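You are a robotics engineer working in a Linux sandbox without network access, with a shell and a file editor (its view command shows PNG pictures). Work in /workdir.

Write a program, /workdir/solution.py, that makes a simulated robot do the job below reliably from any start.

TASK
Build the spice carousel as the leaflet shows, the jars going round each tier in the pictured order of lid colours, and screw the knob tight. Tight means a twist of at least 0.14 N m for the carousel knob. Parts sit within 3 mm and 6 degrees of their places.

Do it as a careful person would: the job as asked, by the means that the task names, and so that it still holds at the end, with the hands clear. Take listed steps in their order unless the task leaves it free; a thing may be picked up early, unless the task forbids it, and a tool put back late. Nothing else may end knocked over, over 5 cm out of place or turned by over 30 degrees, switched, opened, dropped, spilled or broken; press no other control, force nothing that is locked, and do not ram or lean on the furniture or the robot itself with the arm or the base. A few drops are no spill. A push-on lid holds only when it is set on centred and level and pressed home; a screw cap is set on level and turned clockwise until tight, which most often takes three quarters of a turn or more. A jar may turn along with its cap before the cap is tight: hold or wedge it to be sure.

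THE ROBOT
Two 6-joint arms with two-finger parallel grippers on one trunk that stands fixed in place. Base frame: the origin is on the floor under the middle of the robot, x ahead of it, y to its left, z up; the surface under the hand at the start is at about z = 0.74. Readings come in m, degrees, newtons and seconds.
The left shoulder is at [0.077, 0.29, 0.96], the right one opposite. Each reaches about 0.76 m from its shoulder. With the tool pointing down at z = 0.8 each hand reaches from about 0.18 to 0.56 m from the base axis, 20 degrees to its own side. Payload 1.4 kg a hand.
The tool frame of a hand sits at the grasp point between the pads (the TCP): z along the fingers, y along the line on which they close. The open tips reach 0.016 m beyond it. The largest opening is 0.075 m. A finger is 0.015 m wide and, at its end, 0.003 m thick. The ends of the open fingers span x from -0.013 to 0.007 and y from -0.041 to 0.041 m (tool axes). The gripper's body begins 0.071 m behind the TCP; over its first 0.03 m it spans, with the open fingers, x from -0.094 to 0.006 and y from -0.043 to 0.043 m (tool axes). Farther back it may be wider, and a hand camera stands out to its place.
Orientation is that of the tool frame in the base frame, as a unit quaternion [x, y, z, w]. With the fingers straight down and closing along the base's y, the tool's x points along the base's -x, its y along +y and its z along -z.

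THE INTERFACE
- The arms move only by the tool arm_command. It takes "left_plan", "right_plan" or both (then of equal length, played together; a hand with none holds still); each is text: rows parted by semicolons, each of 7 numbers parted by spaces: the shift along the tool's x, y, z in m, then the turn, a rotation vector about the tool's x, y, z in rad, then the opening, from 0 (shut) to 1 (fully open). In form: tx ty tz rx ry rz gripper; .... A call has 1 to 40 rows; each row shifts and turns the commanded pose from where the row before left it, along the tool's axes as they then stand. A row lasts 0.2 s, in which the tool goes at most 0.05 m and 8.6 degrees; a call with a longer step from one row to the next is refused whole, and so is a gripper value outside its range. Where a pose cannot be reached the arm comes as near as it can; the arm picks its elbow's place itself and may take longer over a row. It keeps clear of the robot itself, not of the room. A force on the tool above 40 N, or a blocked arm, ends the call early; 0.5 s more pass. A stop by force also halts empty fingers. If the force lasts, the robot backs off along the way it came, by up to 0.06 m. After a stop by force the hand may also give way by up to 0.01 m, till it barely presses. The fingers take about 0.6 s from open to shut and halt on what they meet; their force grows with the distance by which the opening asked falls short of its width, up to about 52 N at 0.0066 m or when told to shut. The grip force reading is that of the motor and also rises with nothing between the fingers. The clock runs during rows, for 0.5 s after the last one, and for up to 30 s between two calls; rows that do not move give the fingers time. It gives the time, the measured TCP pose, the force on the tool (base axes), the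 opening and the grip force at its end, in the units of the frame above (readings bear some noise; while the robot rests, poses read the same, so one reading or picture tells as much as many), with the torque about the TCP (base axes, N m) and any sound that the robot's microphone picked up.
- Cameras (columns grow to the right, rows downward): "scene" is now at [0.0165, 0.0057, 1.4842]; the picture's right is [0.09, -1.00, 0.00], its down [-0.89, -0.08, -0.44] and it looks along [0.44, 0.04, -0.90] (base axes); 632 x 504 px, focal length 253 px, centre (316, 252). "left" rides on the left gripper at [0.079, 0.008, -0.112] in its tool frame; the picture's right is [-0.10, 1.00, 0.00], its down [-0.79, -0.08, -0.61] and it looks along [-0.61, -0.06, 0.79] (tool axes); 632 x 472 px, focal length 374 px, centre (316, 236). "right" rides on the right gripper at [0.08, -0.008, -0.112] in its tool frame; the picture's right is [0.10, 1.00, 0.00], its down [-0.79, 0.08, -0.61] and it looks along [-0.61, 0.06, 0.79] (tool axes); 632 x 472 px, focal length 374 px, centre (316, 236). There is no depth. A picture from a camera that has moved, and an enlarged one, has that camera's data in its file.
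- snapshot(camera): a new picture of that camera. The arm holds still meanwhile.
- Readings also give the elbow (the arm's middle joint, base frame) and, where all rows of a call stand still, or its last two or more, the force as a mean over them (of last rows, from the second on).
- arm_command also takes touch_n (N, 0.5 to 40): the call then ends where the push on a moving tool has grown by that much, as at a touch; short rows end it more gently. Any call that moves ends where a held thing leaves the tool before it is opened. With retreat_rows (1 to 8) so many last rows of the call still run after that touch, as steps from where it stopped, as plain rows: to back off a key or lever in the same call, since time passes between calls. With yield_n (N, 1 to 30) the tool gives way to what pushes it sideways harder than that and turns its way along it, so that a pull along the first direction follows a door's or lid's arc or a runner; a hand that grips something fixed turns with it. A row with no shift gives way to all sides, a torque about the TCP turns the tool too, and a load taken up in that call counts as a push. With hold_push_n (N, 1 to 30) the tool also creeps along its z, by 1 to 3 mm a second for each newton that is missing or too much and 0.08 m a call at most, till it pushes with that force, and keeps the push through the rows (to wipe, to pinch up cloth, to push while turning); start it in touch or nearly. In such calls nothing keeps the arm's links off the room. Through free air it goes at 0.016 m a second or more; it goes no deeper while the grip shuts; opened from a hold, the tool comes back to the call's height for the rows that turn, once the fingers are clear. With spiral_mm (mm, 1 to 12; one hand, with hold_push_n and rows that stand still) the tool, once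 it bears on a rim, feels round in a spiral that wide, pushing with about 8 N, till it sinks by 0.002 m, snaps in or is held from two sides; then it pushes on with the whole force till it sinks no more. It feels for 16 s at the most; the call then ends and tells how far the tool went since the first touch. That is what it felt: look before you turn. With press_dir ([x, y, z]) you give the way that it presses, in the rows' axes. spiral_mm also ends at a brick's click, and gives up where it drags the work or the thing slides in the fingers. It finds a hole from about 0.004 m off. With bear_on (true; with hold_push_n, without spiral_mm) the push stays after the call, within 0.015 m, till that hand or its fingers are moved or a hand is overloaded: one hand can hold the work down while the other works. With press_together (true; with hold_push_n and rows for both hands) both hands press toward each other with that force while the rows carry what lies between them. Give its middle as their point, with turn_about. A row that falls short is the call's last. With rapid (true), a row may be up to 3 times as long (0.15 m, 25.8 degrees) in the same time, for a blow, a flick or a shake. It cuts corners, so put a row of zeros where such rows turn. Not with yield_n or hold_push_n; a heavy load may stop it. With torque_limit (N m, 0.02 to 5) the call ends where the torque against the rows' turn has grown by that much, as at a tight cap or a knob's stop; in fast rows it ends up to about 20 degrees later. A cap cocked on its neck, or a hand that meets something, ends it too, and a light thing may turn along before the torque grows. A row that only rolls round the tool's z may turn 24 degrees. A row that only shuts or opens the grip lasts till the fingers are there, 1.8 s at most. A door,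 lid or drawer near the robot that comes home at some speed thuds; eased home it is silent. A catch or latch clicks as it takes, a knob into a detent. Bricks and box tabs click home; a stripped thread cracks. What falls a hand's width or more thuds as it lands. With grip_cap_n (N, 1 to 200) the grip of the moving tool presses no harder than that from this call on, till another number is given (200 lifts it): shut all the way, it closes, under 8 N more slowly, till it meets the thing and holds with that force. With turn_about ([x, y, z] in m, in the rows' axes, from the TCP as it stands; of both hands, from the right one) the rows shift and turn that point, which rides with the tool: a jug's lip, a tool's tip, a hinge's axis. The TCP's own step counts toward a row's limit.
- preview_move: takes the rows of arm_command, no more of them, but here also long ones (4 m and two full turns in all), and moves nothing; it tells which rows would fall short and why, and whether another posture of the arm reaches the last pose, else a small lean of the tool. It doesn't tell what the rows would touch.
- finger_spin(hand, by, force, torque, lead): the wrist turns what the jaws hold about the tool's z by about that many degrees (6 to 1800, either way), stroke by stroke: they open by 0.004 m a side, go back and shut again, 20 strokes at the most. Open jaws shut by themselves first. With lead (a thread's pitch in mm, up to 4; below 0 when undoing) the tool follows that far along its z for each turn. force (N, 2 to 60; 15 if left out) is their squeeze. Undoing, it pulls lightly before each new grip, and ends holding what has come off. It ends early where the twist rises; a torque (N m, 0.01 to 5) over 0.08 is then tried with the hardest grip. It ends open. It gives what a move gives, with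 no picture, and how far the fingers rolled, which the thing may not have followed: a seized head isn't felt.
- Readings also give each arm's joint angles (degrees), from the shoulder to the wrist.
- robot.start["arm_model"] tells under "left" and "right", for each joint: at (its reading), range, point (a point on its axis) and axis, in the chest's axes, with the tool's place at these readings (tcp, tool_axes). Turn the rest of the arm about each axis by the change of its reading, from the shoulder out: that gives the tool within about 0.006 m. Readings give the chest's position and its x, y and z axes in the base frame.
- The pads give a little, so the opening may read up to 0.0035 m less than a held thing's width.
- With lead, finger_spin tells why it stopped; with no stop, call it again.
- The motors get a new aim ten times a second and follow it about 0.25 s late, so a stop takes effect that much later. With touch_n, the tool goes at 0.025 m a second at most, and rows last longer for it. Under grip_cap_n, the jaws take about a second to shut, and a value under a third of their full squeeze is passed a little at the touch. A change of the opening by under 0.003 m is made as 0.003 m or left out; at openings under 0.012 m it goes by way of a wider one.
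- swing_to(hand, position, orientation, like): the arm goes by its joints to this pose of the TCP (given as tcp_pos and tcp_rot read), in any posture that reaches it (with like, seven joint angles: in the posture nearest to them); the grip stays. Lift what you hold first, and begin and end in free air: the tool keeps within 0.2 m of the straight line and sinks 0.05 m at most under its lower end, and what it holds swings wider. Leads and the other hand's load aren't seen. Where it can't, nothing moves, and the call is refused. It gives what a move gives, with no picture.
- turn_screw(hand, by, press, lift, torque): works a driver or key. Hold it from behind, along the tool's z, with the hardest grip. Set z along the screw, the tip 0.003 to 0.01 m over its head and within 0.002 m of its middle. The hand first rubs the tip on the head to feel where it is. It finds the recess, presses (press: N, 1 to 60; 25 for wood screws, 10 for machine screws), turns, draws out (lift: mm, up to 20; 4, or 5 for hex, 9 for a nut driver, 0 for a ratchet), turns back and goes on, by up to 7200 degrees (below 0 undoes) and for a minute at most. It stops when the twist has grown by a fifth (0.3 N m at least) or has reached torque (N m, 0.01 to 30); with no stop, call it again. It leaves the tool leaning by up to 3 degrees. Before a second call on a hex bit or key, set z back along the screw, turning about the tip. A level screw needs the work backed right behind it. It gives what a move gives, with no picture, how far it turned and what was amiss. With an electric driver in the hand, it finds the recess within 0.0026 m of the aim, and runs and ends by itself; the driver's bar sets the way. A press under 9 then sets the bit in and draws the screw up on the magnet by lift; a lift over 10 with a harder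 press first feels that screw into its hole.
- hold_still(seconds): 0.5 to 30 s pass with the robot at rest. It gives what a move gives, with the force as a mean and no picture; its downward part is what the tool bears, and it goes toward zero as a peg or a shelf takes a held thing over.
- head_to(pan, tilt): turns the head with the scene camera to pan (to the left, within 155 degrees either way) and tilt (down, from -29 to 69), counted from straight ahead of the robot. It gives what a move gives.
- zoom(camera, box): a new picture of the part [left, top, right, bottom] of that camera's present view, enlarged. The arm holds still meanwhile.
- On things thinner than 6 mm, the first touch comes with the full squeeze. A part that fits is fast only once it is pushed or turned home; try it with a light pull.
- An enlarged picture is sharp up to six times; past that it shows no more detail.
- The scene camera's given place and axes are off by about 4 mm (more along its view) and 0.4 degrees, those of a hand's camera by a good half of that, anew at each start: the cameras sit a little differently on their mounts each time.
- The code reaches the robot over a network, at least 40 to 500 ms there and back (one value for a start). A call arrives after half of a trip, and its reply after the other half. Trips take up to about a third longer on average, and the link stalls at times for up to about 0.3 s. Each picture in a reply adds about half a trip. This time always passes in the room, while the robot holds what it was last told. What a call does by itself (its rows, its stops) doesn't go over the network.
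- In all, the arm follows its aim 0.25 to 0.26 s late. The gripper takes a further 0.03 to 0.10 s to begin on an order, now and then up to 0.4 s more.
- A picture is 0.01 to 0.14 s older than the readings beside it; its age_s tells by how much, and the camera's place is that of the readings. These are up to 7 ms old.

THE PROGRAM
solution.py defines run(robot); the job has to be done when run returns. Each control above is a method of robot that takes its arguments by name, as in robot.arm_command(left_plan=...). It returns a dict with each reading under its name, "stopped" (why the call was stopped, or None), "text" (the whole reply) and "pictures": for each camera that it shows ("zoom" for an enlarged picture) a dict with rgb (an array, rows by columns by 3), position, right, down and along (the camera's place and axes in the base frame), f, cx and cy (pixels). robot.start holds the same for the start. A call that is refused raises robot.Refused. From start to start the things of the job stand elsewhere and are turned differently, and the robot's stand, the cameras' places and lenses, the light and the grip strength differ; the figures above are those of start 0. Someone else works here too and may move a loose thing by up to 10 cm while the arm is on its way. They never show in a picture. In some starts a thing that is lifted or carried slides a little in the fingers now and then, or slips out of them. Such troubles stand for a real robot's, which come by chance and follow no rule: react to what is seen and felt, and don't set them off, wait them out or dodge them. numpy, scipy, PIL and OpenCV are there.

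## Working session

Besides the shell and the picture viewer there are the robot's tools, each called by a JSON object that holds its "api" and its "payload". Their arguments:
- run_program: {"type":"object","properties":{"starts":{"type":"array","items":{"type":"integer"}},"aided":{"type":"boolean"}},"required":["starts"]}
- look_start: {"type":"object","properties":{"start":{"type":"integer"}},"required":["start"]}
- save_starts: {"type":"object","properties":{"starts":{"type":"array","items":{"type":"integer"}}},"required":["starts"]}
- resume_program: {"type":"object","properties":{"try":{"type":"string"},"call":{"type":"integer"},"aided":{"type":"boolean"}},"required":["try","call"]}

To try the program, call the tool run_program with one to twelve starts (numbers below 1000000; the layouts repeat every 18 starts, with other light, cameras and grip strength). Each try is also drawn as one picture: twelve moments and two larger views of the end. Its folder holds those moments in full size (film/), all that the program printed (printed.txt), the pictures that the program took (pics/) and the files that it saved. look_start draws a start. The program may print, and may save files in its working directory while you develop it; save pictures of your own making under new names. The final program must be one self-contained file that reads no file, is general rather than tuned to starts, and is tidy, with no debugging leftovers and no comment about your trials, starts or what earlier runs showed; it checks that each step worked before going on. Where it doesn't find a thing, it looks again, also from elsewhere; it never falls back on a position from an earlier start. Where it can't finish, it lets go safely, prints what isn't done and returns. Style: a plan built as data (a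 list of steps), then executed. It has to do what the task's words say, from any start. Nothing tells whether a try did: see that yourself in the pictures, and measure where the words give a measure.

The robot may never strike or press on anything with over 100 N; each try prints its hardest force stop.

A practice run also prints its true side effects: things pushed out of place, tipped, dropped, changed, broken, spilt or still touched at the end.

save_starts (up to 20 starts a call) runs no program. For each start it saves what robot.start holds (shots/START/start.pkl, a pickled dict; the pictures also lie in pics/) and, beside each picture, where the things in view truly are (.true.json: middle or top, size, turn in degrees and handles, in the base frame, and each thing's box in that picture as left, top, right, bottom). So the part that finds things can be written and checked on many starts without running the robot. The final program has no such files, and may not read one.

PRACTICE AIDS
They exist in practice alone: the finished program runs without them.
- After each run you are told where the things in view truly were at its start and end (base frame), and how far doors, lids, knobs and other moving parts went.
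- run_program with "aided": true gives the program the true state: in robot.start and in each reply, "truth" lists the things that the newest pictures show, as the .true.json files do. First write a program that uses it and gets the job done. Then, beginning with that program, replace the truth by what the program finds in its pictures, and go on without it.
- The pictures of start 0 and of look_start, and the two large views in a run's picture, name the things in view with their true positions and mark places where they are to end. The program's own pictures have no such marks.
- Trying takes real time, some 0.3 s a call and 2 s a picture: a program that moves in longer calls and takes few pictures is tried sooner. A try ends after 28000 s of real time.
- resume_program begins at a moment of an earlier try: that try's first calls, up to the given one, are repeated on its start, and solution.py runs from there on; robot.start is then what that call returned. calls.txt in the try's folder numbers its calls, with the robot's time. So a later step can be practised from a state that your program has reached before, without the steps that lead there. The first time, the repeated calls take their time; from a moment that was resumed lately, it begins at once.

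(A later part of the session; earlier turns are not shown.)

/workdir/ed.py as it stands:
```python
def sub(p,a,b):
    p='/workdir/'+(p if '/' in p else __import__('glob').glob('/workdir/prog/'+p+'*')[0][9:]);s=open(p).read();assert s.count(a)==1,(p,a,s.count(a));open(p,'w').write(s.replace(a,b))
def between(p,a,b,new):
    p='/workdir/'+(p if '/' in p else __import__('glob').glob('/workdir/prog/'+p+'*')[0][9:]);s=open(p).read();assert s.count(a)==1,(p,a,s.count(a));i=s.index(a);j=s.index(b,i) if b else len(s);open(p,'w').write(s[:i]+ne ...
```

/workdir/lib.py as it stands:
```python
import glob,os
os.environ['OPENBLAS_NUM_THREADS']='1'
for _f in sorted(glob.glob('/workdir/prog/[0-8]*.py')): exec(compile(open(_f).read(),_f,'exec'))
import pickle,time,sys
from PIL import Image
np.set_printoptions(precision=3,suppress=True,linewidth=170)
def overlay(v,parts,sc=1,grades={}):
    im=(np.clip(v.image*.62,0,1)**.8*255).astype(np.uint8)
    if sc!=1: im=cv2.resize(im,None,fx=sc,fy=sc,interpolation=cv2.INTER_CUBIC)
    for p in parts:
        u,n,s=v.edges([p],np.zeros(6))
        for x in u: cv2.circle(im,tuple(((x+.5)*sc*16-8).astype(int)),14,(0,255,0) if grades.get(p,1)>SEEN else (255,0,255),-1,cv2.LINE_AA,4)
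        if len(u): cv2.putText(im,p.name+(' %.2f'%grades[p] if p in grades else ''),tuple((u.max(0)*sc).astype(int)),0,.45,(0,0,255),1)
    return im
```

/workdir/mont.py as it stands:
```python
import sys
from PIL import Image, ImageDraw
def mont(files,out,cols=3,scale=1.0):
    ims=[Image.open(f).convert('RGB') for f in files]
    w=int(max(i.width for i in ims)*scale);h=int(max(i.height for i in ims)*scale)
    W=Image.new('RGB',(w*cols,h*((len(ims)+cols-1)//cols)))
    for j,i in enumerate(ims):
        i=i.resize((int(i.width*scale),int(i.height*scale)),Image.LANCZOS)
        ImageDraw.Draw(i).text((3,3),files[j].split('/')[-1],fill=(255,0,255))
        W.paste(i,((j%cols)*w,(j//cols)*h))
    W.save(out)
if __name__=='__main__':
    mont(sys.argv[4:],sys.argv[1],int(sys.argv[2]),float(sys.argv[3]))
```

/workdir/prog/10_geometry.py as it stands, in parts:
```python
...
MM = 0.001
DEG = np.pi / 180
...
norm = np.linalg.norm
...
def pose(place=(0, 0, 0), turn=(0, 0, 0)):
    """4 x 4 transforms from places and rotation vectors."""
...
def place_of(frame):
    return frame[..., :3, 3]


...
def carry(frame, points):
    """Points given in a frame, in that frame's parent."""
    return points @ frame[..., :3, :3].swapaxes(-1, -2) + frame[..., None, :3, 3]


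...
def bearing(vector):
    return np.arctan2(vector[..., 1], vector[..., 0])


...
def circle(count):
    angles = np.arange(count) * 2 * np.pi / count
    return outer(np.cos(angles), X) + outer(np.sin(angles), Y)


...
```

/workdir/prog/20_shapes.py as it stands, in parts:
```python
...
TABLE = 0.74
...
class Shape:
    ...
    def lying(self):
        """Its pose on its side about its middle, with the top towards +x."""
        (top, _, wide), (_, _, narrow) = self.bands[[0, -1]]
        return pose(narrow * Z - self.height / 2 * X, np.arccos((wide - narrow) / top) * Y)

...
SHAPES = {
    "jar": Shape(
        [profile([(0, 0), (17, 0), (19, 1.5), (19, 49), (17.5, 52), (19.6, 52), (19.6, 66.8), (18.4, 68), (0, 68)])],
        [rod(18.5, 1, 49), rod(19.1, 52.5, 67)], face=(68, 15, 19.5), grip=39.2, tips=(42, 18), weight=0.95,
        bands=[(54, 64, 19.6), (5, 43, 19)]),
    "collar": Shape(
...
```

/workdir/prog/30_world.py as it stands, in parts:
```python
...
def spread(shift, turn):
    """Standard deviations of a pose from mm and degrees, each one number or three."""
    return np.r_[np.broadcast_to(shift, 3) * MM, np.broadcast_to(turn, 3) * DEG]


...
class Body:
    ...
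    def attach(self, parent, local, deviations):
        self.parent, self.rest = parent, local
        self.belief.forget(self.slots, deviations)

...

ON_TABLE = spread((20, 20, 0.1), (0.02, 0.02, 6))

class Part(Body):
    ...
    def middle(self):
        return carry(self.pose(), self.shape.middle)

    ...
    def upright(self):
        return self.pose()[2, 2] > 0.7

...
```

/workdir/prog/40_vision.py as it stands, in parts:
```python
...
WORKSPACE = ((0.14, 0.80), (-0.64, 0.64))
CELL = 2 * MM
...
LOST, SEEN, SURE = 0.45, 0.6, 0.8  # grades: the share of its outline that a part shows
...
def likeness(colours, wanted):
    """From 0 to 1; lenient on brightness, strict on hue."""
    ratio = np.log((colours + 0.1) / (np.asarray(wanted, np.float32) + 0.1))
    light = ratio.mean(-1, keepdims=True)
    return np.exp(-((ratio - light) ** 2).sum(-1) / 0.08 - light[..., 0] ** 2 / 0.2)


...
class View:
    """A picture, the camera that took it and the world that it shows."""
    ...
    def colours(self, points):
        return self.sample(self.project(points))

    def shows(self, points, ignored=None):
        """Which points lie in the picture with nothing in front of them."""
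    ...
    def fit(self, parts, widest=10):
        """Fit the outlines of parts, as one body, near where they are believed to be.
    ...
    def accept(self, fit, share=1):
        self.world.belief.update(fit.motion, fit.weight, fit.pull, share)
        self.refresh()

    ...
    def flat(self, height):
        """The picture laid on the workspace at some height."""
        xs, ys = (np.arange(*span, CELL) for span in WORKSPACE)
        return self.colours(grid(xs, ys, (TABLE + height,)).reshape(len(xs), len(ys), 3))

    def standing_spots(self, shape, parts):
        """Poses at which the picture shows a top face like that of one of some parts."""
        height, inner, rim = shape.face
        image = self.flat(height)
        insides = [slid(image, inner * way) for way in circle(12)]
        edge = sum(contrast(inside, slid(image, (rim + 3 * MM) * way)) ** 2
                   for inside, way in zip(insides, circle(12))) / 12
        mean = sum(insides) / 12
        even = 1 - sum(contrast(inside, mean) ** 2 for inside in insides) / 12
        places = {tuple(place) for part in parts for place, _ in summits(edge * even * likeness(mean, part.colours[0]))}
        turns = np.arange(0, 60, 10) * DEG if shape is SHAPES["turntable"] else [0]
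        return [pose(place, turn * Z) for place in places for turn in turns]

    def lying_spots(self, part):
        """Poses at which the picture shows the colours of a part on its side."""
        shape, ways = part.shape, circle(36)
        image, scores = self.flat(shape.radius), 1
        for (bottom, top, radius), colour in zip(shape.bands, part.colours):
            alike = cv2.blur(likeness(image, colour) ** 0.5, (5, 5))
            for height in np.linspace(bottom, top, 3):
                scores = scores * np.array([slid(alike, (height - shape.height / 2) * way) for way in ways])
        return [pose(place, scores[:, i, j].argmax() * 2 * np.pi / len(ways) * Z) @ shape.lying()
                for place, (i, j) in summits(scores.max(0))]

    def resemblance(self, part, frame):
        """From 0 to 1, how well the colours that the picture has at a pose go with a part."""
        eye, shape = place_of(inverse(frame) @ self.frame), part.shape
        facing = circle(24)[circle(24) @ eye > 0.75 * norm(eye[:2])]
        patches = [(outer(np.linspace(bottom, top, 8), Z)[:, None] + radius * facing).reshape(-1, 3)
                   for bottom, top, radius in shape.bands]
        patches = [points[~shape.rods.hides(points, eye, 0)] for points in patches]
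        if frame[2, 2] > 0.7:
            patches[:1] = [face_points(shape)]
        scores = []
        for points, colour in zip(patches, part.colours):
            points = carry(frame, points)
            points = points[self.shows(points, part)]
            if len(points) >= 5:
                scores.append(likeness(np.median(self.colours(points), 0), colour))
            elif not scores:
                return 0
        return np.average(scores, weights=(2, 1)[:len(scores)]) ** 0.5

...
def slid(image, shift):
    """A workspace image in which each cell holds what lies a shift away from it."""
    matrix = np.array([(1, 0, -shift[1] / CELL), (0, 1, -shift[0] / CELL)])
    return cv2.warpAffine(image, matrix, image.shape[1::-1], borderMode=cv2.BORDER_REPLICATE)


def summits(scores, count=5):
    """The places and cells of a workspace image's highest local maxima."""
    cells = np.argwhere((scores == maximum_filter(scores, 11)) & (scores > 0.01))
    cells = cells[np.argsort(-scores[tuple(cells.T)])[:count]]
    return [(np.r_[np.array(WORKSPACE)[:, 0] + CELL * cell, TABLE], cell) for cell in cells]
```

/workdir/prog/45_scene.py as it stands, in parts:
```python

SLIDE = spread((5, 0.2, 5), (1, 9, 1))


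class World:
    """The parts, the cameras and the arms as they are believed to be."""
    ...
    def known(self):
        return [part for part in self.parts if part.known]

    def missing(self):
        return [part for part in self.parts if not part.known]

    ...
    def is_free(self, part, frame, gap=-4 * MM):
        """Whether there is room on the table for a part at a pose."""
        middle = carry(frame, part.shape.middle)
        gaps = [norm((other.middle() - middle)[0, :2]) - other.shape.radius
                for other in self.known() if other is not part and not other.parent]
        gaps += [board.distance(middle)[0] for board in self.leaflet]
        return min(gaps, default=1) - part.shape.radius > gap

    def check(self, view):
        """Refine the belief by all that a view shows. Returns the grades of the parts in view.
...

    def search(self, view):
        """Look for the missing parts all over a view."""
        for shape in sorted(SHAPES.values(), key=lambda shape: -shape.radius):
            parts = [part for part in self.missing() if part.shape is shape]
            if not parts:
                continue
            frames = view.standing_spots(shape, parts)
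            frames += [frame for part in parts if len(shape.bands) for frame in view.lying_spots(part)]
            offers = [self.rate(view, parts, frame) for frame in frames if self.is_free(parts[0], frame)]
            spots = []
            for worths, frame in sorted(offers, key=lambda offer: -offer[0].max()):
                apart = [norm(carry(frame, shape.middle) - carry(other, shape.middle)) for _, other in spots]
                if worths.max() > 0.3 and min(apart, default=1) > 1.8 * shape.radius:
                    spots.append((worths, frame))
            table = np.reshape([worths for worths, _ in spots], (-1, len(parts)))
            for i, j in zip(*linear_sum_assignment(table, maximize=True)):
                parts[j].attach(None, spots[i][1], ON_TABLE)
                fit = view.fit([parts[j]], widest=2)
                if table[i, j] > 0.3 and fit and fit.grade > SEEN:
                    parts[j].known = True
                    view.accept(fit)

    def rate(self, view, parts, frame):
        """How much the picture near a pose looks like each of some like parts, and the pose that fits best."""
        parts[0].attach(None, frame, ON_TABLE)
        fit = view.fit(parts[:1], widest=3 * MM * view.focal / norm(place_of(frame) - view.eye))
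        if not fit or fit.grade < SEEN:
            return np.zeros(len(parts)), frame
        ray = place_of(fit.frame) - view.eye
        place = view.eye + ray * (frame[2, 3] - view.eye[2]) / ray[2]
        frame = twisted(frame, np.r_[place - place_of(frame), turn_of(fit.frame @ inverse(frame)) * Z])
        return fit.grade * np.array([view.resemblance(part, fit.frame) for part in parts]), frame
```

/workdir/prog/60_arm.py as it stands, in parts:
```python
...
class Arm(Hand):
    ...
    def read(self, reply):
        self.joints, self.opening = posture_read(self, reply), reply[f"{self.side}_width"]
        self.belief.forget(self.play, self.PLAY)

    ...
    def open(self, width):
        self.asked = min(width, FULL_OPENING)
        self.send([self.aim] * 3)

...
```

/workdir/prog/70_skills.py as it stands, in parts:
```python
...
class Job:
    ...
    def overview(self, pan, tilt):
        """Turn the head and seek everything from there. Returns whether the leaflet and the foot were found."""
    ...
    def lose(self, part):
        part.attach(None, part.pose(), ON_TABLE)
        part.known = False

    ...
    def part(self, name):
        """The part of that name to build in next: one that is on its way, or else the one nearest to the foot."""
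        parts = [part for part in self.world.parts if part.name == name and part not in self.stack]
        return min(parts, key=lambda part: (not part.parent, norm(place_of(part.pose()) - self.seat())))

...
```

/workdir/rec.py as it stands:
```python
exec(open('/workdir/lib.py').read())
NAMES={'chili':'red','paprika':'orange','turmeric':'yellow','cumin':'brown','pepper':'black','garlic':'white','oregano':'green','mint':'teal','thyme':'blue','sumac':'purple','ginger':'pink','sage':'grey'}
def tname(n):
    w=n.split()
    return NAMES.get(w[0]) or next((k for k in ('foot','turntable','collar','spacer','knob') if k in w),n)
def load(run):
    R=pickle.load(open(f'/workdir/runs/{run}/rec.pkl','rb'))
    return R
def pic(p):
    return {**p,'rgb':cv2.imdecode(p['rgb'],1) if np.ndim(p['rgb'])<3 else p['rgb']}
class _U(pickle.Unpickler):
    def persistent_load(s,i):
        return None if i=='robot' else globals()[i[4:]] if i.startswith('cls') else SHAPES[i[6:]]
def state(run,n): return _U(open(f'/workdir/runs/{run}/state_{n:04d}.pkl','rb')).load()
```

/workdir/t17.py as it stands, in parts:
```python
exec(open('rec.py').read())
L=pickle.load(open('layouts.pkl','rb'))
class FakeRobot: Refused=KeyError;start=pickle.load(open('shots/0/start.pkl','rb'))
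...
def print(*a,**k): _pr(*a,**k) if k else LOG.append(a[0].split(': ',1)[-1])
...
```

```bash
cd /workdir; ls runs/024_start66 | grep -v "^ov_\|^state_"; show(){ d=runs/024_start$1; n=$(grep -n "PRINT.*$2" $d/dev.txt | head -1 | cut -d: -f1); echo "--- $1"; sed -n "$((n-$3)),$((n+$4))p" $d/dev.txt | grep -v "swing\|follow\|settle" | cut -c1-210; }; show 66 "knob: the right" 8 22; show 66 "blue: the right" 8 16;  show 67 "white: the left" 8 16
```

```text
calls.txt
dev.txt
film
film.png
pics
printed.txt
rec.pkl
solution.py
--- 66
      belief-truth foot [ 0.36 -3.05 -0.17] tilt 0.0/0 [0.426, 0.05, 0.834] -96.0
#316 723.0s arm_command {'right_plan': 12} F[-5.7, 0.1, 0.0] T[0.03, -0.04, -0.01] w48.3 g0 
#317 view right: knob 0.97 turntable 0.91 foot 1.00 grey 0.86 blue 0.92 orange 0.73 yellow 0.80 pink 1.00 | missing []
      belief-truth foot [ 0.32 -3.02 -0.15] tilt 0.0/0 [0.426, 0.05, 0.834] -96.0
#318 726.4s arm_command {'right_plan': 5, 'grip_cap_n': 30} F[-3.8, -0.8, 0.1] T[0.02, -0.04, -0.01] w31.5 g28 
#319 729.3s arm_command {'right_plan': 12} F[0.3, -0.5, -1.6] T[-0.02, -0.04, 0.0] w0.0 g0 {'stopped': 'stopped in row 7 (right hand): the held thing left the tool; the commanded pose is now the measured one', 
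PRINT thread knob: the right arm was stopped: stopped in row 7 (right hand): the held thing left the tool; the commanded pose is now the measured one
#321 732.4s arm_command {'right_plan': 5, 'grip_cap_n': 30} F[1.2, -0.4, 0.2] T[0.0, -0.01, 0.0] w0.0 g0 
#322 734.3s arm_command {'right_plan': 5} F[3.9, 0.2, 0.4] T[0.03, 0.04, -0.03] w0.0 g0 
#323 741.6s arm_command {'right_plan': 31} F[0.6, -0.3, -0.1] T[0.01, 0.0, 0.02] w0.0 g0 
#332 view scene: turntable 0.98 turntable 0.90 grey 0.90 pink 0.96 purple 0.99 blue 0.97 green 0.97 teal 0.97 collar 0.97 foot 0.92 orange 0.91 | missing ['knob']
      belief-truth foot [ 0.27 -3.02 -0.15] tilt 0.0/0 [0.426, 0.05, 0.834] -96.0
#332 search found [] missing ['knob']
#333 757.0s arm_command {'left_plan': 35} F[-0.6, 0.7, -0.9] T[-0.03, 0.0, 0.01] w35.7 g0 
#335 view left: turntable 0.97 green 0.98 grey 0.96 turntable 1.00 | missing ['knob']
      belief-truth foot [ 0.32 -3.01 -0.15] tilt 0.0/0 [0.426, 0.05, 0.834] -96.0
#335 search found [] missing ['knob']
#336 762.8s arm_command {'left_plan': 11} F[-1.6, -0.1, -0.6] T[0.04, -0.02, 0.0] w35.7 g0 
#338 view left: turntable 0.97 turntable 0.86 purple 0.95 pink 0.93 collar 0.96 white 0.66 foot 0.96 | missing ['knob']
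      belief-truth foot [ 0.3  -3.1  -0.14] tilt 0.0/0 [0.426, 0.05, 0.834] -96.0
#338 search found [] missing ['knob']
#339 770.9s arm_command {'left_plan': 22} F[2.5, -2.3, 2.2] T[0.05, 0.03, -0.02] w35.7 g0 
--- 66
      belief-truth foot [ 0.49 -3.01 -0.05] tilt 0.0/0 [0.426, 0.05, 0.834] -96.0 blue [-0.06 -3.76 -0.08] tilt 0.0/0 [0.454, -0.078, 0.774] -160.0
#566 1462.0s arm_command {'right_plan': 12} F[-0.9, -0.9, -0.5] T[-0.03, 0.05, -0.01] w55.1 g0 
#567 view right: blue 0.99 yellow 0.87 brown 0.94 turntable 0.90 teal 1.00 | missing []
      belief-truth foot [ 0.49 -3.   -0.05] tilt 0.0/0 [0.426, 0.05, 0.834] -96.0 blue [-0.07 -3.92 -0.09] tilt 0.0/0 [0.454, -0.078, 0.774] -160.0
#568 1465.5s arm_command {'right_plan': 5, 'grip_cap_n': 30} F[-0.2, -0.7, 0.8] T[-0.02, -0.04, 0.03] w38.8 g28 
#569 1468.6s arm_command {'right_plan': 12} F[-0.5, -0.8, -2.9] T[0.01, -0.08, 0.04] w14.1 g0 {'stopped': 'stopped in row 10 (right hand): the held thing left the tool; the commanded pose is now the measured on
PRINT load blue: the right arm was stopped: stopped in row 10 (right hand): the held thing left the tool; the commanded pose is now the measured one
#571 1471.7s arm_command {'right_plan': 5, 'grip_cap_n': 30} F[0.8, 0.1, 0.1] T[0.01, 0.02, 0.01] w0.0 g28 
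#572 1473.7s arm_command {'right_plan': 5} F[0.4, -0.4, -0.9] T[0.02, -0.01, 0.02] w0.0 g28 
#573 1481.5s arm_command {'right_plan': 34} F[0.0, 0.3, -0.2] T[0.0, -0.02, 0.0] w0.0 g29 
#582 view scene: turntable 0.93 turntable 0.89 knob 0.96 green 0.96 grey 0.85 pink 0.86 purple 0.96 teal 1.00 collar 0.85 orange 0.93 | missing ['blue']
      belief-truth foot [ 0.52 -2.96 -0.05] tilt 0.0/0 [0.426, 0.05, 0.834] -96.0 blue [ 14.48  54.74 109.53] tilt 1.0/90 [0.442, -0.136, 0.76] 166.0
#582 search found [] missing ['blue']
#583 1496.9s arm_command {'left_plan': 35} F[-0.6, 1.3, -1.8] T[-0.08, 0.0, -0.03] w46.7 g0 
#585 view left: turntable 0.85 grey 0.82 green 0.98 | missing ['blue']
      belief-truth foot [ 0.54 -2.97 -0.05] tilt 0.0/0 [0.426, 0.05, 0.834] -96.0 blue [-6.   -8.   -0.62] tilt 89.4/90 [0.442, -0.136, 0.76] 166.0
#585 search found [] missing ['blue']
#586 1502.8s arm_command {'left_plan': 12} F[-1.5, 0.2, -0.2] T[-0.02, -0.05, 0.01] w46.7 g0 
--- 67
      belief-truth foot [ 0.1  -3.97 -0.4 ] tilt 0.0/0 [0.539, -0.075, 0.834] 6.0 white [-0.33 -3.76  0.  ] tilt 0.0/0 [0.304, 0.245, 0.774] 66.0
#91 169.3s arm_command {'left_plan': 14} F[-1.4, -0.1, 0.1] T[-0.02, -0.03, 0.02] w55.0 g0 
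#92 view left: turntable 0.80 white 0.85 red 0.82 foot 0.91 green 0.84 spacer 0.96 purple 0.93 brown 0.77 black 0.93 yellow 0.92 knob 1.00 | missing []
      belief-truth foot [ 0.09 -4.01 -0.38] tilt 0.0/0 [0.539, -0.075, 0.834] 6.0 white [-0.37 -3.55 -0.02] tilt 0.0/0 [0.304, 0.245, 0.774] 66.0
#93 171.9s arm_command {'left_plan': 5, 'grip_cap_n': 30} F[-0.3, 0.6, 0.0] T[-0.02, -0.04, 0.02] w38.9 g29 
#94 174.1s arm_command {'left_plan': 14} F[-1.6, 0.0, -2.3] T[0.04, -0.07, 0.02] w10.3 g0 {'stopped': 'stopped in row 7 (left hand): the held thing left the tool; the commanded pose is now the measured one', 's
PRINT load white: the left arm was stopped: stopped in row 7 (left hand): the held thing left the tool; the commanded pose is now the measured one
#96 176.4s arm_command {'left_plan': 5, 'grip_cap_n': 30} F[0.7, -0.3, 0.0] T[-0.01, 0.01, 0.02] w0.0 g24 
#97 178.6s arm_command {'left_plan': 8} F[-1.6, -0.4, -0.7] T[-0.01, -0.05, 0.01] w0.0 g24 
#98 183.4s arm_command {'left_plan': 21} F[-1.1, -0.8, 1.2] T[-0.04, 0.01, 0.01] w0.0 g23 
#107 view scene: turntable 0.99 turntable 0.99 foot 0.99 knob 0.95 yellow 0.97 red 0.97 grey 0.93 pink 0.95 brown 0.96 teal 1.00 purple 0.99 blue 0.99 green 0.96 black 0.91 orange 0.99 spacer 1.00 collar 0.98 |
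      belief-truth foot [ 0.13 -3.98 -0.38] tilt 0.0/0 [0.539, -0.075, 0.834] 6.0 white [-1.05 -2.25 53.31] tilt 0.8/0 [0.31, 0.244, 0.774] 66.0
#107 search found [('white', [310.0, 240.0], '')] missing []
   choice white left cost 0.09 tilt 35 head -70 lift 90 slant 0 at [309.83 240.33 740.  ]
#108 191.8s arm_command {'left_plan': 23} F[0.0, -0.2, -1.2] T[0.01, 0.01, 0.05] w55.0 g0 
#110 view left: turntable 0.86 turntable 0.90 yellow 0.98 red 0.97 spacer 0.95 brown 0.93 white 0.98 green 0.89 foot 0.70 teal 0.96 blue 0.87 knob 0.89 purple 0.92 orange 0.67 pink 1.00 | missing []
      belief-truth foot [ 0.17 -4.02 -0.38] tilt 0.0/0 [0.539, -0.075, 0.834] 6.0 white [-0.32 -3.78  0.  ] tilt 0.0/0 [0.31, 0.244, 0.774] 66.0
#111 view scene: red 0.97 white 0.96 spacer 1.00 yellow 1.00 | missing []
```

```bash
cd /workdir; d=runs/024_start66; grep -n "search found\|choice\|bring\|=== state\|PRINT" $d/dev.txt | awk -F: '$1>640' | cut -c1-200 | head -70; python3 mont.py /tmp/m.png 1 0.62 $d/ov_0332s.jpg $d/ov_0582s.jpg && echo ok
```

```text
641:   bring cost 0.45 tilt -51 head -70 lift 31 to [426.2   47.03 921.41]
670:=== state at call 369 ('tighten', 'knob') t=841 cpu=87
871:=== state at call 494 ('load', 'grey') t=1283 cpu=94
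872:   choice grey right cost 0.00 tilt 30 head 20 lift 90 slant 0 at [ 410.57 -185.39  740.04]
892:   bring cost 0.03 tilt 30 head 30 lift 90 to [370.51  34.77 865.98]
915:=== state at call 517 ('load', 'pink') t=1337 cpu=98
916:   choice pink left cost 0.27 tilt 30 head -90 lift 90 slant 0 at [241.11 276.36 739.98]
936:   bring cost 0.20 tilt 30 head -80 lift 90 to [387.64  88.76 865.19]
955:=== state at call 538 ('load', 'purple') t=1388 cpu=102
956:   choice purple left cost 0.00 tilt 30 head -0 lift 90 slant 0 at [439.81 268.54 739.94]
973:   bring cost 0.73 tilt 30 head -60 lift 90 to [443.98 101.36 866.07]
996:=== state at call 559 ('load', 'blue') t=1435 cpu=106
997:   choice blue right cost 0.15 tilt 30 head -260 lift 90 slant 0 at [453.81 -81.86 739.92]
1015:PRINT load blue: the right arm was stopped: stopped in row 10 (right hand): the held thing left the tool; the commanded pose is now the measured one
1024:#582 search found [] missing ['blue']
1030:#585 search found [] missing ['blue']
1036:#588 search found [] missing ['blue']
1042:#591 search found [('blue', [451.0, -106.0], 'lying')] missing []
1043:   choice blue right cost 0.09 tilt 30 head 75 lift 90 slant 0 at [ 451.33 -106.48  759.  ]
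1063:   bring cost 1.22 tilt -60 head -80 lift 90 to [482.67  59.04 866.31]
1084:=== state at call 613 ('load', 'teal') t=1572 cpu=120
1085:   choice teal left cost 0.02 tilt 25 head -40 lift 90 slant 0 at [553.64 165.12 739.92]
1105:   bring cost 0.76 tilt 25 head -60 lift 60 to [466.99   6.13 866.74]
1128:=== state at call 636 ('load', 'green') t=1626 cpu=124
1129:   choice green right cost 0.04 tilt 40 head 50 lift 90 slant 0 at [ 338.98 -222.6   740.04]
1149:   bring cost 1.10 tilt 40 head 60 lift 90 to [412.22  -7.41 865.13]
1172:=== state at call 659 ('inspect', 'upper tier') t=1682 cpu=129
1188:PRINT The carousel is built and its knob is tight.
1189:PRINT calls 667 t 1690.6 cpu 131
ok
```

View /tmp/m.png

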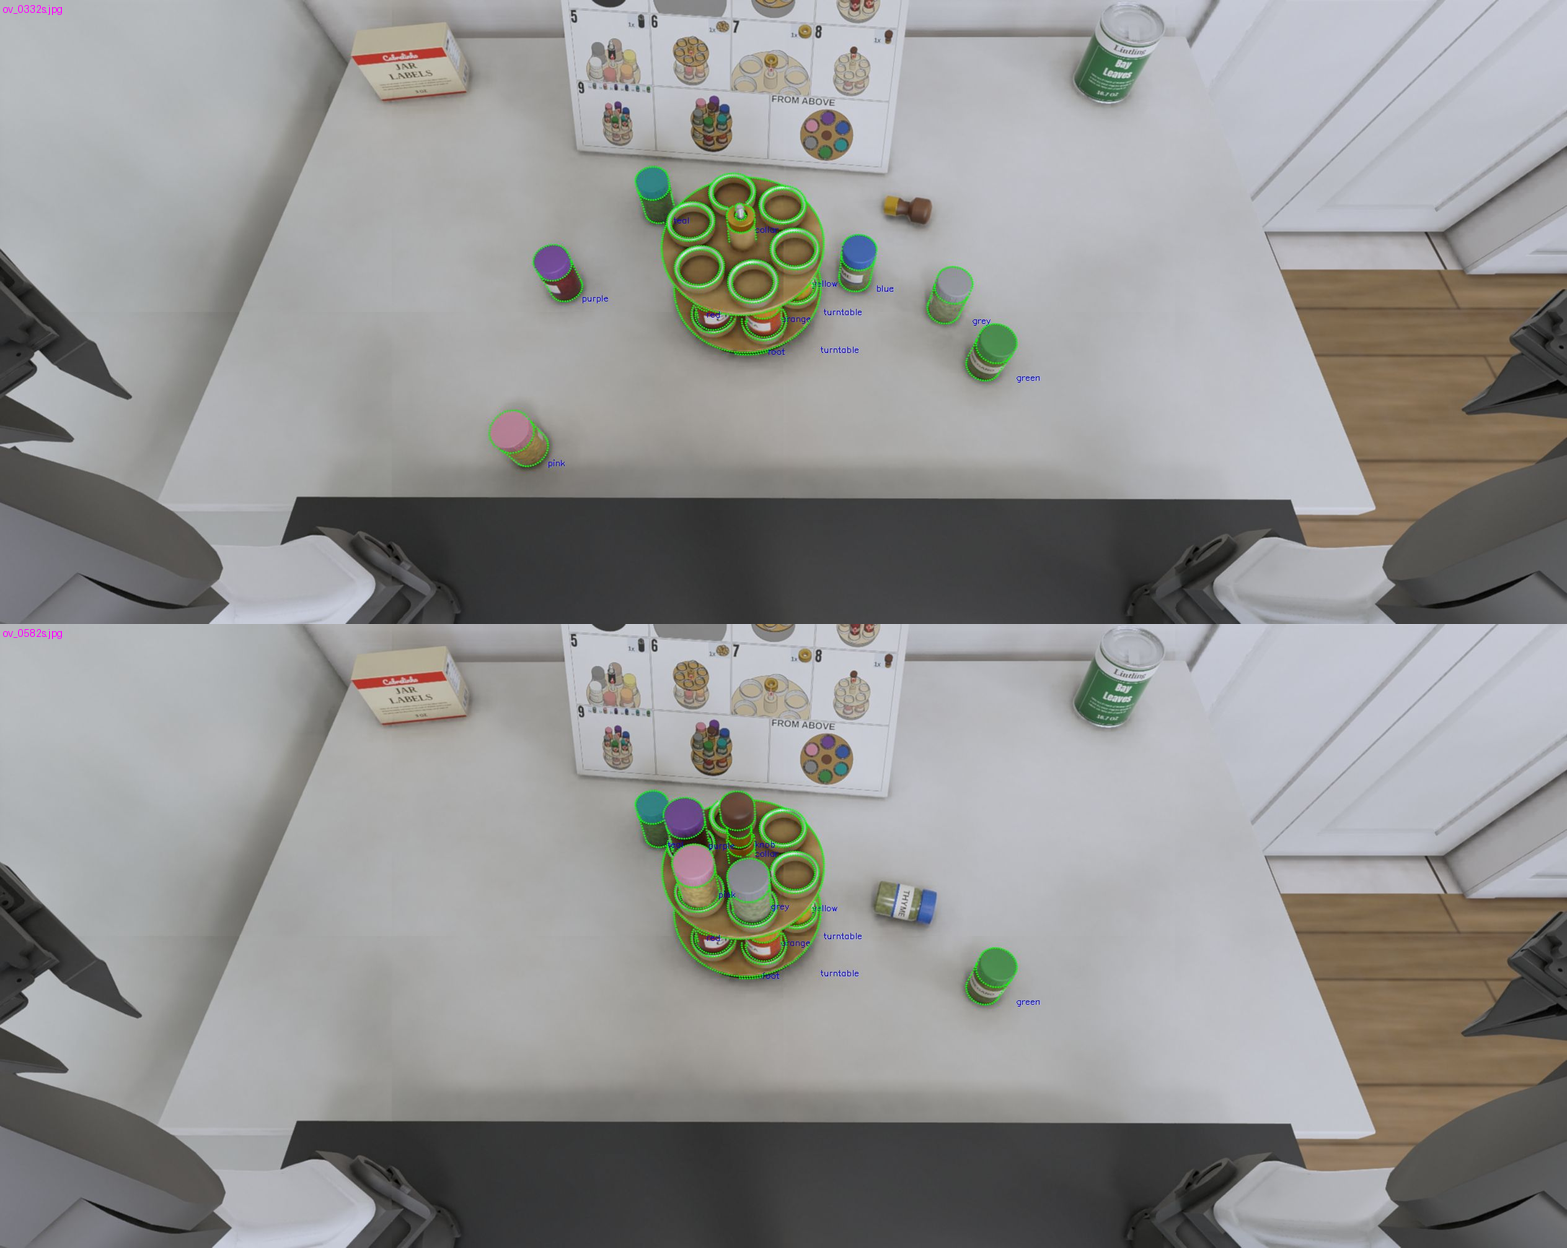

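```bash
cd /workdir; ls runs/024_start66/state_0[23]*; cat > t62.py <<'EOF'
exec(open('rec.py').read())
run=sys.argv[1];R={n:(name,k,r) for n,name,k,r in load(run)}
def pano(job,n):
    tiles=[[pic(R[n-7+4*j+i][2]['pictures']['zoom']) for i in range(4)] for j in range(2)]
    for a in job.arms: a.read(R[n-8][2])
    return View(job.world,job.scene,{**tiles[0][0],'rgb':np.vstack([np.hstack([t['rgb'] for t in row]) for row in tiles])})
for s,n,name in [a.split(',') for a in sys.argv[2:]]:
    job=state(run,int(s));w=job.world;p=job.part(name);job.lose(p);v=pano(job,int(n));w.check(v)
    print(name,[ (t['centre'],t['yaw'],t['tilt']) for t in R[int(n)][2]['truth'] if tname(t['name'])==name],'missing',[q.name for q in w.missing()])
    for f in v.lying_spots(p):
        p.attach(None,f,ON_TABLE);fit=v.fit([p],widest=3*MM*v.focal/norm(place_of(f)-v.eye))
        print(carry(f,p.shape.middle)[0],'%.0f'%(bearing(f[:,2])/DEG),w.is_free(p,f),fit and '%.2f res %.2f'%(fit.grade,v.resemblance(p,fit.frame)),w.rate(v,[p],f)[0])
    w.search(v);print(p.known,p.middle())
EOF
python3 t62.py 024_start66 559,582,blue 0311,332,knob 2>&1 | tail -20
```

```text
runs/024_start66/state_0217.pkl
runs/024_start66/state_0225.pkl
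runs/024_start66/state_0253.pkl
runs/024_start66/state_0280.pkl
runs/024_start66/state_0309.pkl
runs/024_start66/state_0369.pkl
blue [([0.442, -0.136, 0.76], 166.0, 90)] missing ['blue']
[ 0.42  -0.138  0.759] -80 True 0.48 res 0.81 [0.]
[ 0.656 -0.064  0.759] -20 False 0.57 res 0.00 [0.]
[ 0.436 -0.144  0.759] -70 True 0.44 res 0.81 [0.]
[ 0.7   -0.066  0.759] -160 False None [0.]
[0.7   0.106 0.759] -50 False None [0.]
False [[ 0.436 -0.144  0.759]]
Traceback (most recent call last):
  File "/workdir/t62.py", line 8, in <module>
    job=state(run,int(s));w=job.world;p=job.part(name);job.lose(p);v=pano(job,int(n));w.check(v)
  File "<string>", line 14, in state
FileNotFoundError: [Errno 2] No such file or directory: '/workdir/runs/024_start66/state_0311.pkl'
```

```bash
cd /workdir; python3 t62.py 024_start66 309,332,knob 2>&1 | tail; grep -h "search found.*lying" runs/0*/dev.txt | grep -o "('[a-z]*', \[[-0-9., ]*\], 'lying')" | grep -v knob | sort | uniq -c; grep -c "search found" runs/024*/dev.txt; grep -h "search found" runs/024_start66/dev.txt | cut -c1-150 | head -12
```

```text
knob [] missing ['knob']
[ 0.544 -0.15   0.755] -130 True 0.57 res 0.97 [0.]
[0.55  0.08  0.755] 30 True None [0.]
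[0.558 0.054 0.755] 20 True None [0.]
[0.518 0.042 0.755] -110 True None [0.]
[0.516 0.072 0.755] 120 True None [0.]
False [[0.516 0.072 0.755]]
      1 ('blue', [451.0, -106.0], 'lying')
runs/024_start56/dev.txt:78
runs/024_start60/dev.txt:1
runs/024_start62/dev.txt:1
runs/024_start63/dev.txt:3
runs/024_start64/dev.txt:6
runs/024_start65/dev.txt:54
runs/024_start66/dev.txt:10
runs/024_start67/dev.txt:2
runs/024_start70/dev.txt:3
runs/024_start71/dev.txt:2
#15 search found [('foot', [427.0, 46.0], ''), ('collar', [500.0, 245.0], ''), ('turntable', [581.0, -394.0], ''), ('white', [433.0, 199.0], ''), ('bl
#137 search found [('collar', [500.0, 246.0], ''), ('teal', [554.0, 165.0], '')] missing []
#332 search found [] missing ['knob']
#335 search found [] missing ['knob']
#338 search found [] missing ['knob']
#341 search found [('knob', [556.0, -125.0], 'lying')] missing []
#582 search found [] missing ['blue']
#585 search found [] missing ['blue']
#588 search found [] missing ['blue']
#591 search found [('blue', [451.0, -106.0], 'lying')] missing []
```

```bash
cd /workdir; cat > /tmp/e.py <<'EOF'
from ed import *
between('40', '    def lying_spots(self, part):', '    def resemblance(self', '''    def lying_spots(self, part):
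        """Poses at which the picture shows the colours of a part on its side, the likeliest first."""
        shape, ways = part.shape, circle(30)
        image, scores = self.flat(shape.radius), 1
        for (bottom, top, _), colour in zip(shape.bands, part.colours):
            alike = cv2.blur(likeness(image, colour), (7, 7))
            levels = np.linspace(bottom, top, 4) - shape.height / 2
            scores = scores * np.array([sum(slid(alike, level * way) for level in levels) / 4 for way in ways])
        spots = [(score, pose(place, bearing(way) * Z) @ shape.lying())
                 for way, sheet in zip(ways, scores) for score, place in summits(sheet)]
        return [frame for _, frame in sorted(spots, key=lambda spot: -spot[0])]

''')
sub('40', '''for place, _ in summits(edge * even * likeness(mean, part.colours[0]))}''', '''for _, place in summits(edge * even * likeness(mean, part.colours[0]))}''')
sub('40', '''    """The places and cells of a workspace image's highest local maxima."""''', '''    """The scores and places of a workspace image's highest local maxima."""''')
sub('40', '''    return [(np.r_[np.array(WORKSPACE)[:, 0] + CELL * cell, TABLE], cell) for cell in cells]''',
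          '''    return [(scores[tuple(cell)], np.r_[np.array(WORKSPACE)[:, 0] + CELL * cell, TABLE]) for cell in cells]''')
sub('30', 'ON_TABLE = spread((20, 20, 0.1), (0.02, 0.02, 6))', 'ON_TABLE = spread((20, 20, 0.1), (0.02, 0.02, 20))')
between('45', '    def search(self, view):', '    def rate(self', '''    def search(self, view):
        """Look for the missing parts all over a view: first for those that stand, then for those that lie."""
        for shape in sorted(SHAPES.values(), key=lambda shape: -shape.radius):
            parts = [part for part in self.missing() if part.shape is shape]
            if parts:
                frames = view.standing_spots(shape, parts)
                self.match(view, parts, [frame for frame in frames if self.is_free(parts[0], frame)])
        for part in self.missing():
            frames = (frame for frame in view.lying_spots(part)
                      if self.is_free(part, frame) and view.shows(carry(frame, part.shape.middle)).all())
            self.match(view, [part], islice(frames, 16))

    def match(self, view, parts, frames):
        """Deal some like parts out to the poses that look most like them."""
        shape, spots = parts[0].shape, []
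        offers = [self.rate(view, parts, frame) for frame in frames]
        for worths, frame in sorted(offers, key=lambda offer: -offer[0].max()):
            apart = [norm(carry(frame, shape.middle) - carry(other, shape.middle)) for _, other in spots]
            if worths.max() > ALIKE and min(apart, default=1) > 1.8 * shape.radius:
                spots.append((worths, frame))
        table = np.reshape([worths for worths, _ in spots], (-1, len(parts)))
        for i, j in zip(*linear_sum_assignment(table, maximize=True)):
            parts[j].attach(None, spots[i][1], ON_TABLE)
            fit = view.fit([parts[j]], widest=2)
            if table[i, j] > ALIKE and fit and fit.grade > SEEN:
                parts[j].known = True
                view.accept(fit)

''')
sub('45', 'SLIDE = spread((5, 0.2, 5), (1, 9, 1))\n', 'SLIDE = spread((5, 0.2, 5), (1, 9, 1))  # of a part that gives in the fingers\nALIKE = 0.3  # the least that a find\'s grade times its resemblance has to come to\n')
sub('40', '''        shape, ways = part.shape, circle(30)
''', '''        shape, ways = part.shape, circle(30)
        if not len(shape.bands):
            return []
''')
sub('45', 'widest=3 * MM * view.focal', 'widest=4 * MM * view.focal')
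EOF
python3 /tmp/e.py; sed -i 's/for f in v.lying_spots(p):/for f in v.lying_spots(p)[:8]:/; s/widest=3\*MM/widest=4*MM/' t62.py;  python3 t62.py 024_start66 559,582,blue 309,332,knob 2>&1 | tail -22; cat t56.py | head -30
```

```text
blue [([0.442, -0.136, 0.76], 166.0, 90)] missing ['blue']
[ 0.43  -0.15   0.759] -48 True 0.38 res 0.83 [0.]
[ 0.454 -0.144  0.759] -108 True 0.90 res 0.82 [0.743]
[ 0.426 -0.136  0.759] -96 True 0.80 res 0.81 [0.]
[ 0.428 -0.152  0.759] -36 True 0.34 res 0.73 [0.]
[ 0.422 -0.138  0.759] -84 True 0.54 res 0.85 [0.]
[ 0.452 -0.144  0.759] -96 True 0.90 res 0.82 [0.735]
[ 0.44  -0.142  0.759] -72 True 0.43 res 0.68 [0.]
[ 0.662 -0.056  0.759] -48 False None [0.]
True [[ 0.443 -0.14   0.759]]
knob [] missing ['knob']
[ 0.544 -0.15   0.755] -120 True 0.95 res 0.93 [0.878]
[ 0.542 -0.15   0.755] -132 True 0.94 res 0.93 [0.884]
[ 0.542 -0.15   0.755] -108 True 0.95 res 0.93 [0.88]
[ 0.552 -0.152  0.755] -96 True 0.95 res 0.93 [0.871]
[ 0.552 -0.152  0.755] -84 True 0.94 res 0.92 [0.866]
[ 0.552 -0.15   0.755] -72 True 0.54 res 0.89 [0.652]
[ 0.542 -0.148  0.755] -144 True 0.34 res 0.70 [0.]
[0.55  0.078 0.755] 24 True None [0.]
True [[ 0.547 -0.153  0.755]]
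# first looks, offline, on all layouts
exec(open('rec.py').read())
class Replay:
    Refused=KeyError
    def __init__(s,R): s.R=R;s.start=R[0][3];s.i=0
    def __getattr__(s,name):
        def call(**k):
            while True:
                s.i+=1
                if s.R[s.i][1]==name and (name!='arm_command'): break
            r=s.R[s.i][3];return {**r,'pictures':{c:pic(p) for c,p in r.get('pictures',{}).items()}}
        return call
Arm.follow=lambda *a,**k:0
_c=World.check;N=[0]
def ck(w,v): N[0]+=1;return _c(w,v)
World.check=ck
_l=Job.look
def lk(j,a,seek=False):
    N[0]=0;t=time.time();g=_l(j,a,seek);print('%s n%d %.2f/%.2f(%d) %.0fs'%(a.side[0],N[0],np.mean(list(g.values())),min(g.values()),len(g),time.time()-t),end=' | ');return g
Job.look=lk
def trav(a,goal):
    a.belief.loosen(a.offsets,a.PLAY/3);a.anchor(goal)
Arm.travel=trav
def gw(j,arm=None):
    for o in j.arms:
        if o is not arm and o.sign*o.joints[0]<60*DEG: o.travel(o.parked)
Job.give_way=gw
for run in sys.argv[1:]:
    R=load(run);job=Job(Replay(R));print(run,end=' ')
    try: job.prepare()
```

```bash
cd /workdir; cat > t63.py <<'EOF'
# first panorama, offline
exec(open('rec.py').read())
L=pickle.load(open('layouts.pkl','rb'))
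class Replay:
    Refused=KeyError
    def __init__(s,R): s.R=R;s.start=R[0][3];s.i=0
    def __getattr__(s,name):
        def call(**k):
            while True:
                s.i+=1
                if s.R[s.i][1]==name: break
            r=s.R[s.i][3];s.last=r;return {**r,'pictures':{c:pic(p) for c,p in r.get('pictures',{}).items()}}
        return call
for run in sys.argv[1:]:
    R=load(run);rb=Replay(R);job=Job(rb);k=int(run.split('start')[1])%18;t=time.time()
    h=next(r for n,name,_,r in R if name=='head_to')
    for a in job.arms: a.read(h)
    try: job.overview(0,60)
    except Exception as e: print(run,'ERR',repr(e));continue
    w=job.world;bad=[]
    off=place_of(w.foot.pose())-place_of(L[k]['parts'][0][1])
    for p in w.known():
        d=min(norm((p.middle()[0]-carry(T,p.shape.middle)[0]-off)) for n,T in L[k]['parts'] if n==p.name)
        if d>4*MM or p.upright()==(p.name=='knob'): bad.append((p.name,round(d/MM),p.upright()))
    print(run,'%.0fs'%(time.time()-t),'missing',[p.name for p in w.missing()],'bad',bad,flush=True)
EOF
(python3 t63.py $(cd runs; ls -d 024*) 022_start{1,4,13} > /tmp/a.txt 2>&1 &  python3 t63.py $(cd runs; ls -d 016* 017*) > /tmp/b.txt 2>&1; wait); cat /tmp/a.txt /tmp/b.txt
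```

```text
024_start56 5s missing [] bad []
024_start60 4s missing [] bad [('knob', 26, np.True_)]
024_start62 5s missing [] bad [('knob', 5, np.False_)]
024_start63 5s missing ['collar'] bad []
024_start64 5s missing [] bad []
024_start65 4s missing [] bad [('knob', 342, np.True_)]
024_start66 5s missing [] bad []
024_start67 5s missing [] bad []
024_start70 4s missing [] bad [('knob', 109, np.True_)]
024_start71 5s missing [] bad []
022_start1 5s missing [] bad []
022_start4 5s missing [] bad []
022_start13 5s missing [] bad []
016_start10 5s missing [] bad []
016_start12 5s missing [] bad []
016_start13 4s missing [] bad []
016_start14 5s missing [] bad []
016_start15 5s missing [] bad []
016_start16 4s missing [] bad [('knob', 25, np.True_)]
016_start17 5s missing [] bad [('knob', 28, np.True_)]
016_start3 5s missing [] bad [('knob', 4, np.False_)]
016_start4 4s missing [] bad []
016_start5 5s missing [] bad []
016_start8 5s missing [] bad [('knob', 5, np.False_)]
017_start0 5s missing [] bad [('turntable', 5, np.True_), ('turntable', 4, np.True_)]
017_start3 5s missing [] bad [('knob', 4, np.False_)]
017_start5 5s missing [] bad []
```

```bash
cd /workdir; cat > /tmp/e.py <<'EOF'
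from ed import *
between('45', '    def search(self, view):', '    def match(self', '''    def search(self, view):
        """Look for the missing parts all over a view, whether they stand or lie."""
        for shape in sorted(SHAPES.values(), key=lambda shape: -shape.radius):
            parts = [part for part in self.missing() if part.shape is shape]
            if not parts:
                continue
            frames = [frame for frame in view.standing_spots(shape, parts) if self.is_free(parts[0], frame)]
            for part in parts:
                frames += islice((frame for frame in view.lying_spots(part) if self.is_free(part, frame)
                                  and view.shows(carry(frame, shape.middle)).all()), 12)
            self.match(view, parts, frames)

''')
EOF
python3 /tmp/e.py; (python3 t63.py $(cd runs; ls -d 024*) 022_start{1,4,13} > /tmp/a.txt 2>&1 &  python3 t63.py $(cd runs; ls -d 016* 017*) > /tmp/b.txt 2>&1; wait); cat /tmp/a.txt /tmp/b.txt;  python3 t62.py 024_start66 559,582,blue 309,332,knob 2>&1 | grep "^True\|^False"
```

```text
024_start56 11s missing [] bad []
024_start60 11s missing [] bad []
024_start62 10s missing [] bad [('knob', 5, np.False_)]
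024_start63 10s missing ['collar'] bad []
024_start64 10s missing [] bad []
024_start65 10s missing [] bad []
024_start66 10s missing [] bad []
024_start67 10s missing [] bad []
024_start70 11s missing [] bad []
024_start71 11s missing [] bad []
022_start1 10s missing ['knob'] bad []
022_start4 10s missing [] bad []
022_start13 10s missing [] bad []
016_start10 11s missing [] bad []
016_start12 10s missing [] bad []
016_start13 10s missing [] bad []
016_start14 10s missing [] bad []
016_start15 10s missing [] bad []
016_start16 9s missing [] bad []
016_start17 10s missing [] bad []
016_start3 10s missing [] bad [('knob', 4, np.False_)]
016_start4 11s missing [] bad []
016_start5 11s missing [] bad []
016_start8 10s missing [] bad [('knob', 5, np.False_)]
017_start0 10s missing [] bad [('turntable', 5, np.True_), ('turntable', 4, np.True_)]
017_start3 10s missing [] bad [('knob', 4, np.False_)]
017_start5 9s missing [] bad []
True [[ 0.443 -0.14   0.759]]
True [[ 0.547 -0.153  0.755]]
```

```bash
cd /workdir; cat > t64.py <<'EOF'
src=open('t63.py').read();a,b=src.split('for run in sys.argv')
exec(a)
_r=World.rate
def rate(w,v,parts,f):
    r=_r(w,v,parts,f)
    if parts[0].name=='knob': print(carry(f,parts[0].shape.middle)[0],'%.0f up %d'%(bearing(f[:,2])/DEG,f[2,2]>.7),r[0],carry(r[1],parts[0].shape.middle)[0],'%.0f'%(bearing(r[1][:,2])/DEG))
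    return r
World.rate=rate
exec('for run in sys.argv'+b)
print([(carry(T,SHAPES['knob'].middle),bearing(T[:,2])/DEG) for n,T in L[k]['parts'] if n=='knob'])
EOF
python3 t64.py 022_start1
```

```text
[0.28  0.384 0.769] 0 up 1 [0.] [0.28  0.384 0.769] 0
[ 0.192 -0.202  0.755] 96 up 0 [0.] [ 0.181 -0.2    0.755] 112
[ 0.192 -0.202  0.755] 84 up 0 [0.] [ 0.192 -0.202  0.755] 84
[ 0.192 -0.204  0.755] 72 up 0 [0.] [ 0.192 -0.204  0.755] 72
[0.258 0.126 0.755] -144 up 0 [0.] [0.258 0.126 0.755] -144
[0.258 0.126 0.755] -132 up 0 [0.] [0.258 0.126 0.755] -132
[0.256 0.126 0.755] -156 up 0 [0.] [0.256 0.126 0.755] -156
[0.258 0.124 0.755] -120 up 0 [0.] [0.258 0.124 0.755] -120
[0.256 0.126 0.755] -168 up 0 [0.] [0.256 0.126 0.755] -168
[0.26  0.122 0.755] -108 up 0 [0.] [0.26  0.122 0.755] -108
[0.26  0.122 0.755] -96 up 0 [0.] [0.26  0.122 0.755] -96
022_start1 9s missing ['knob'] bad []
[(array([[ 0.18 , -0.198,  0.755]]), np.float64(112.38168087914578))]
```

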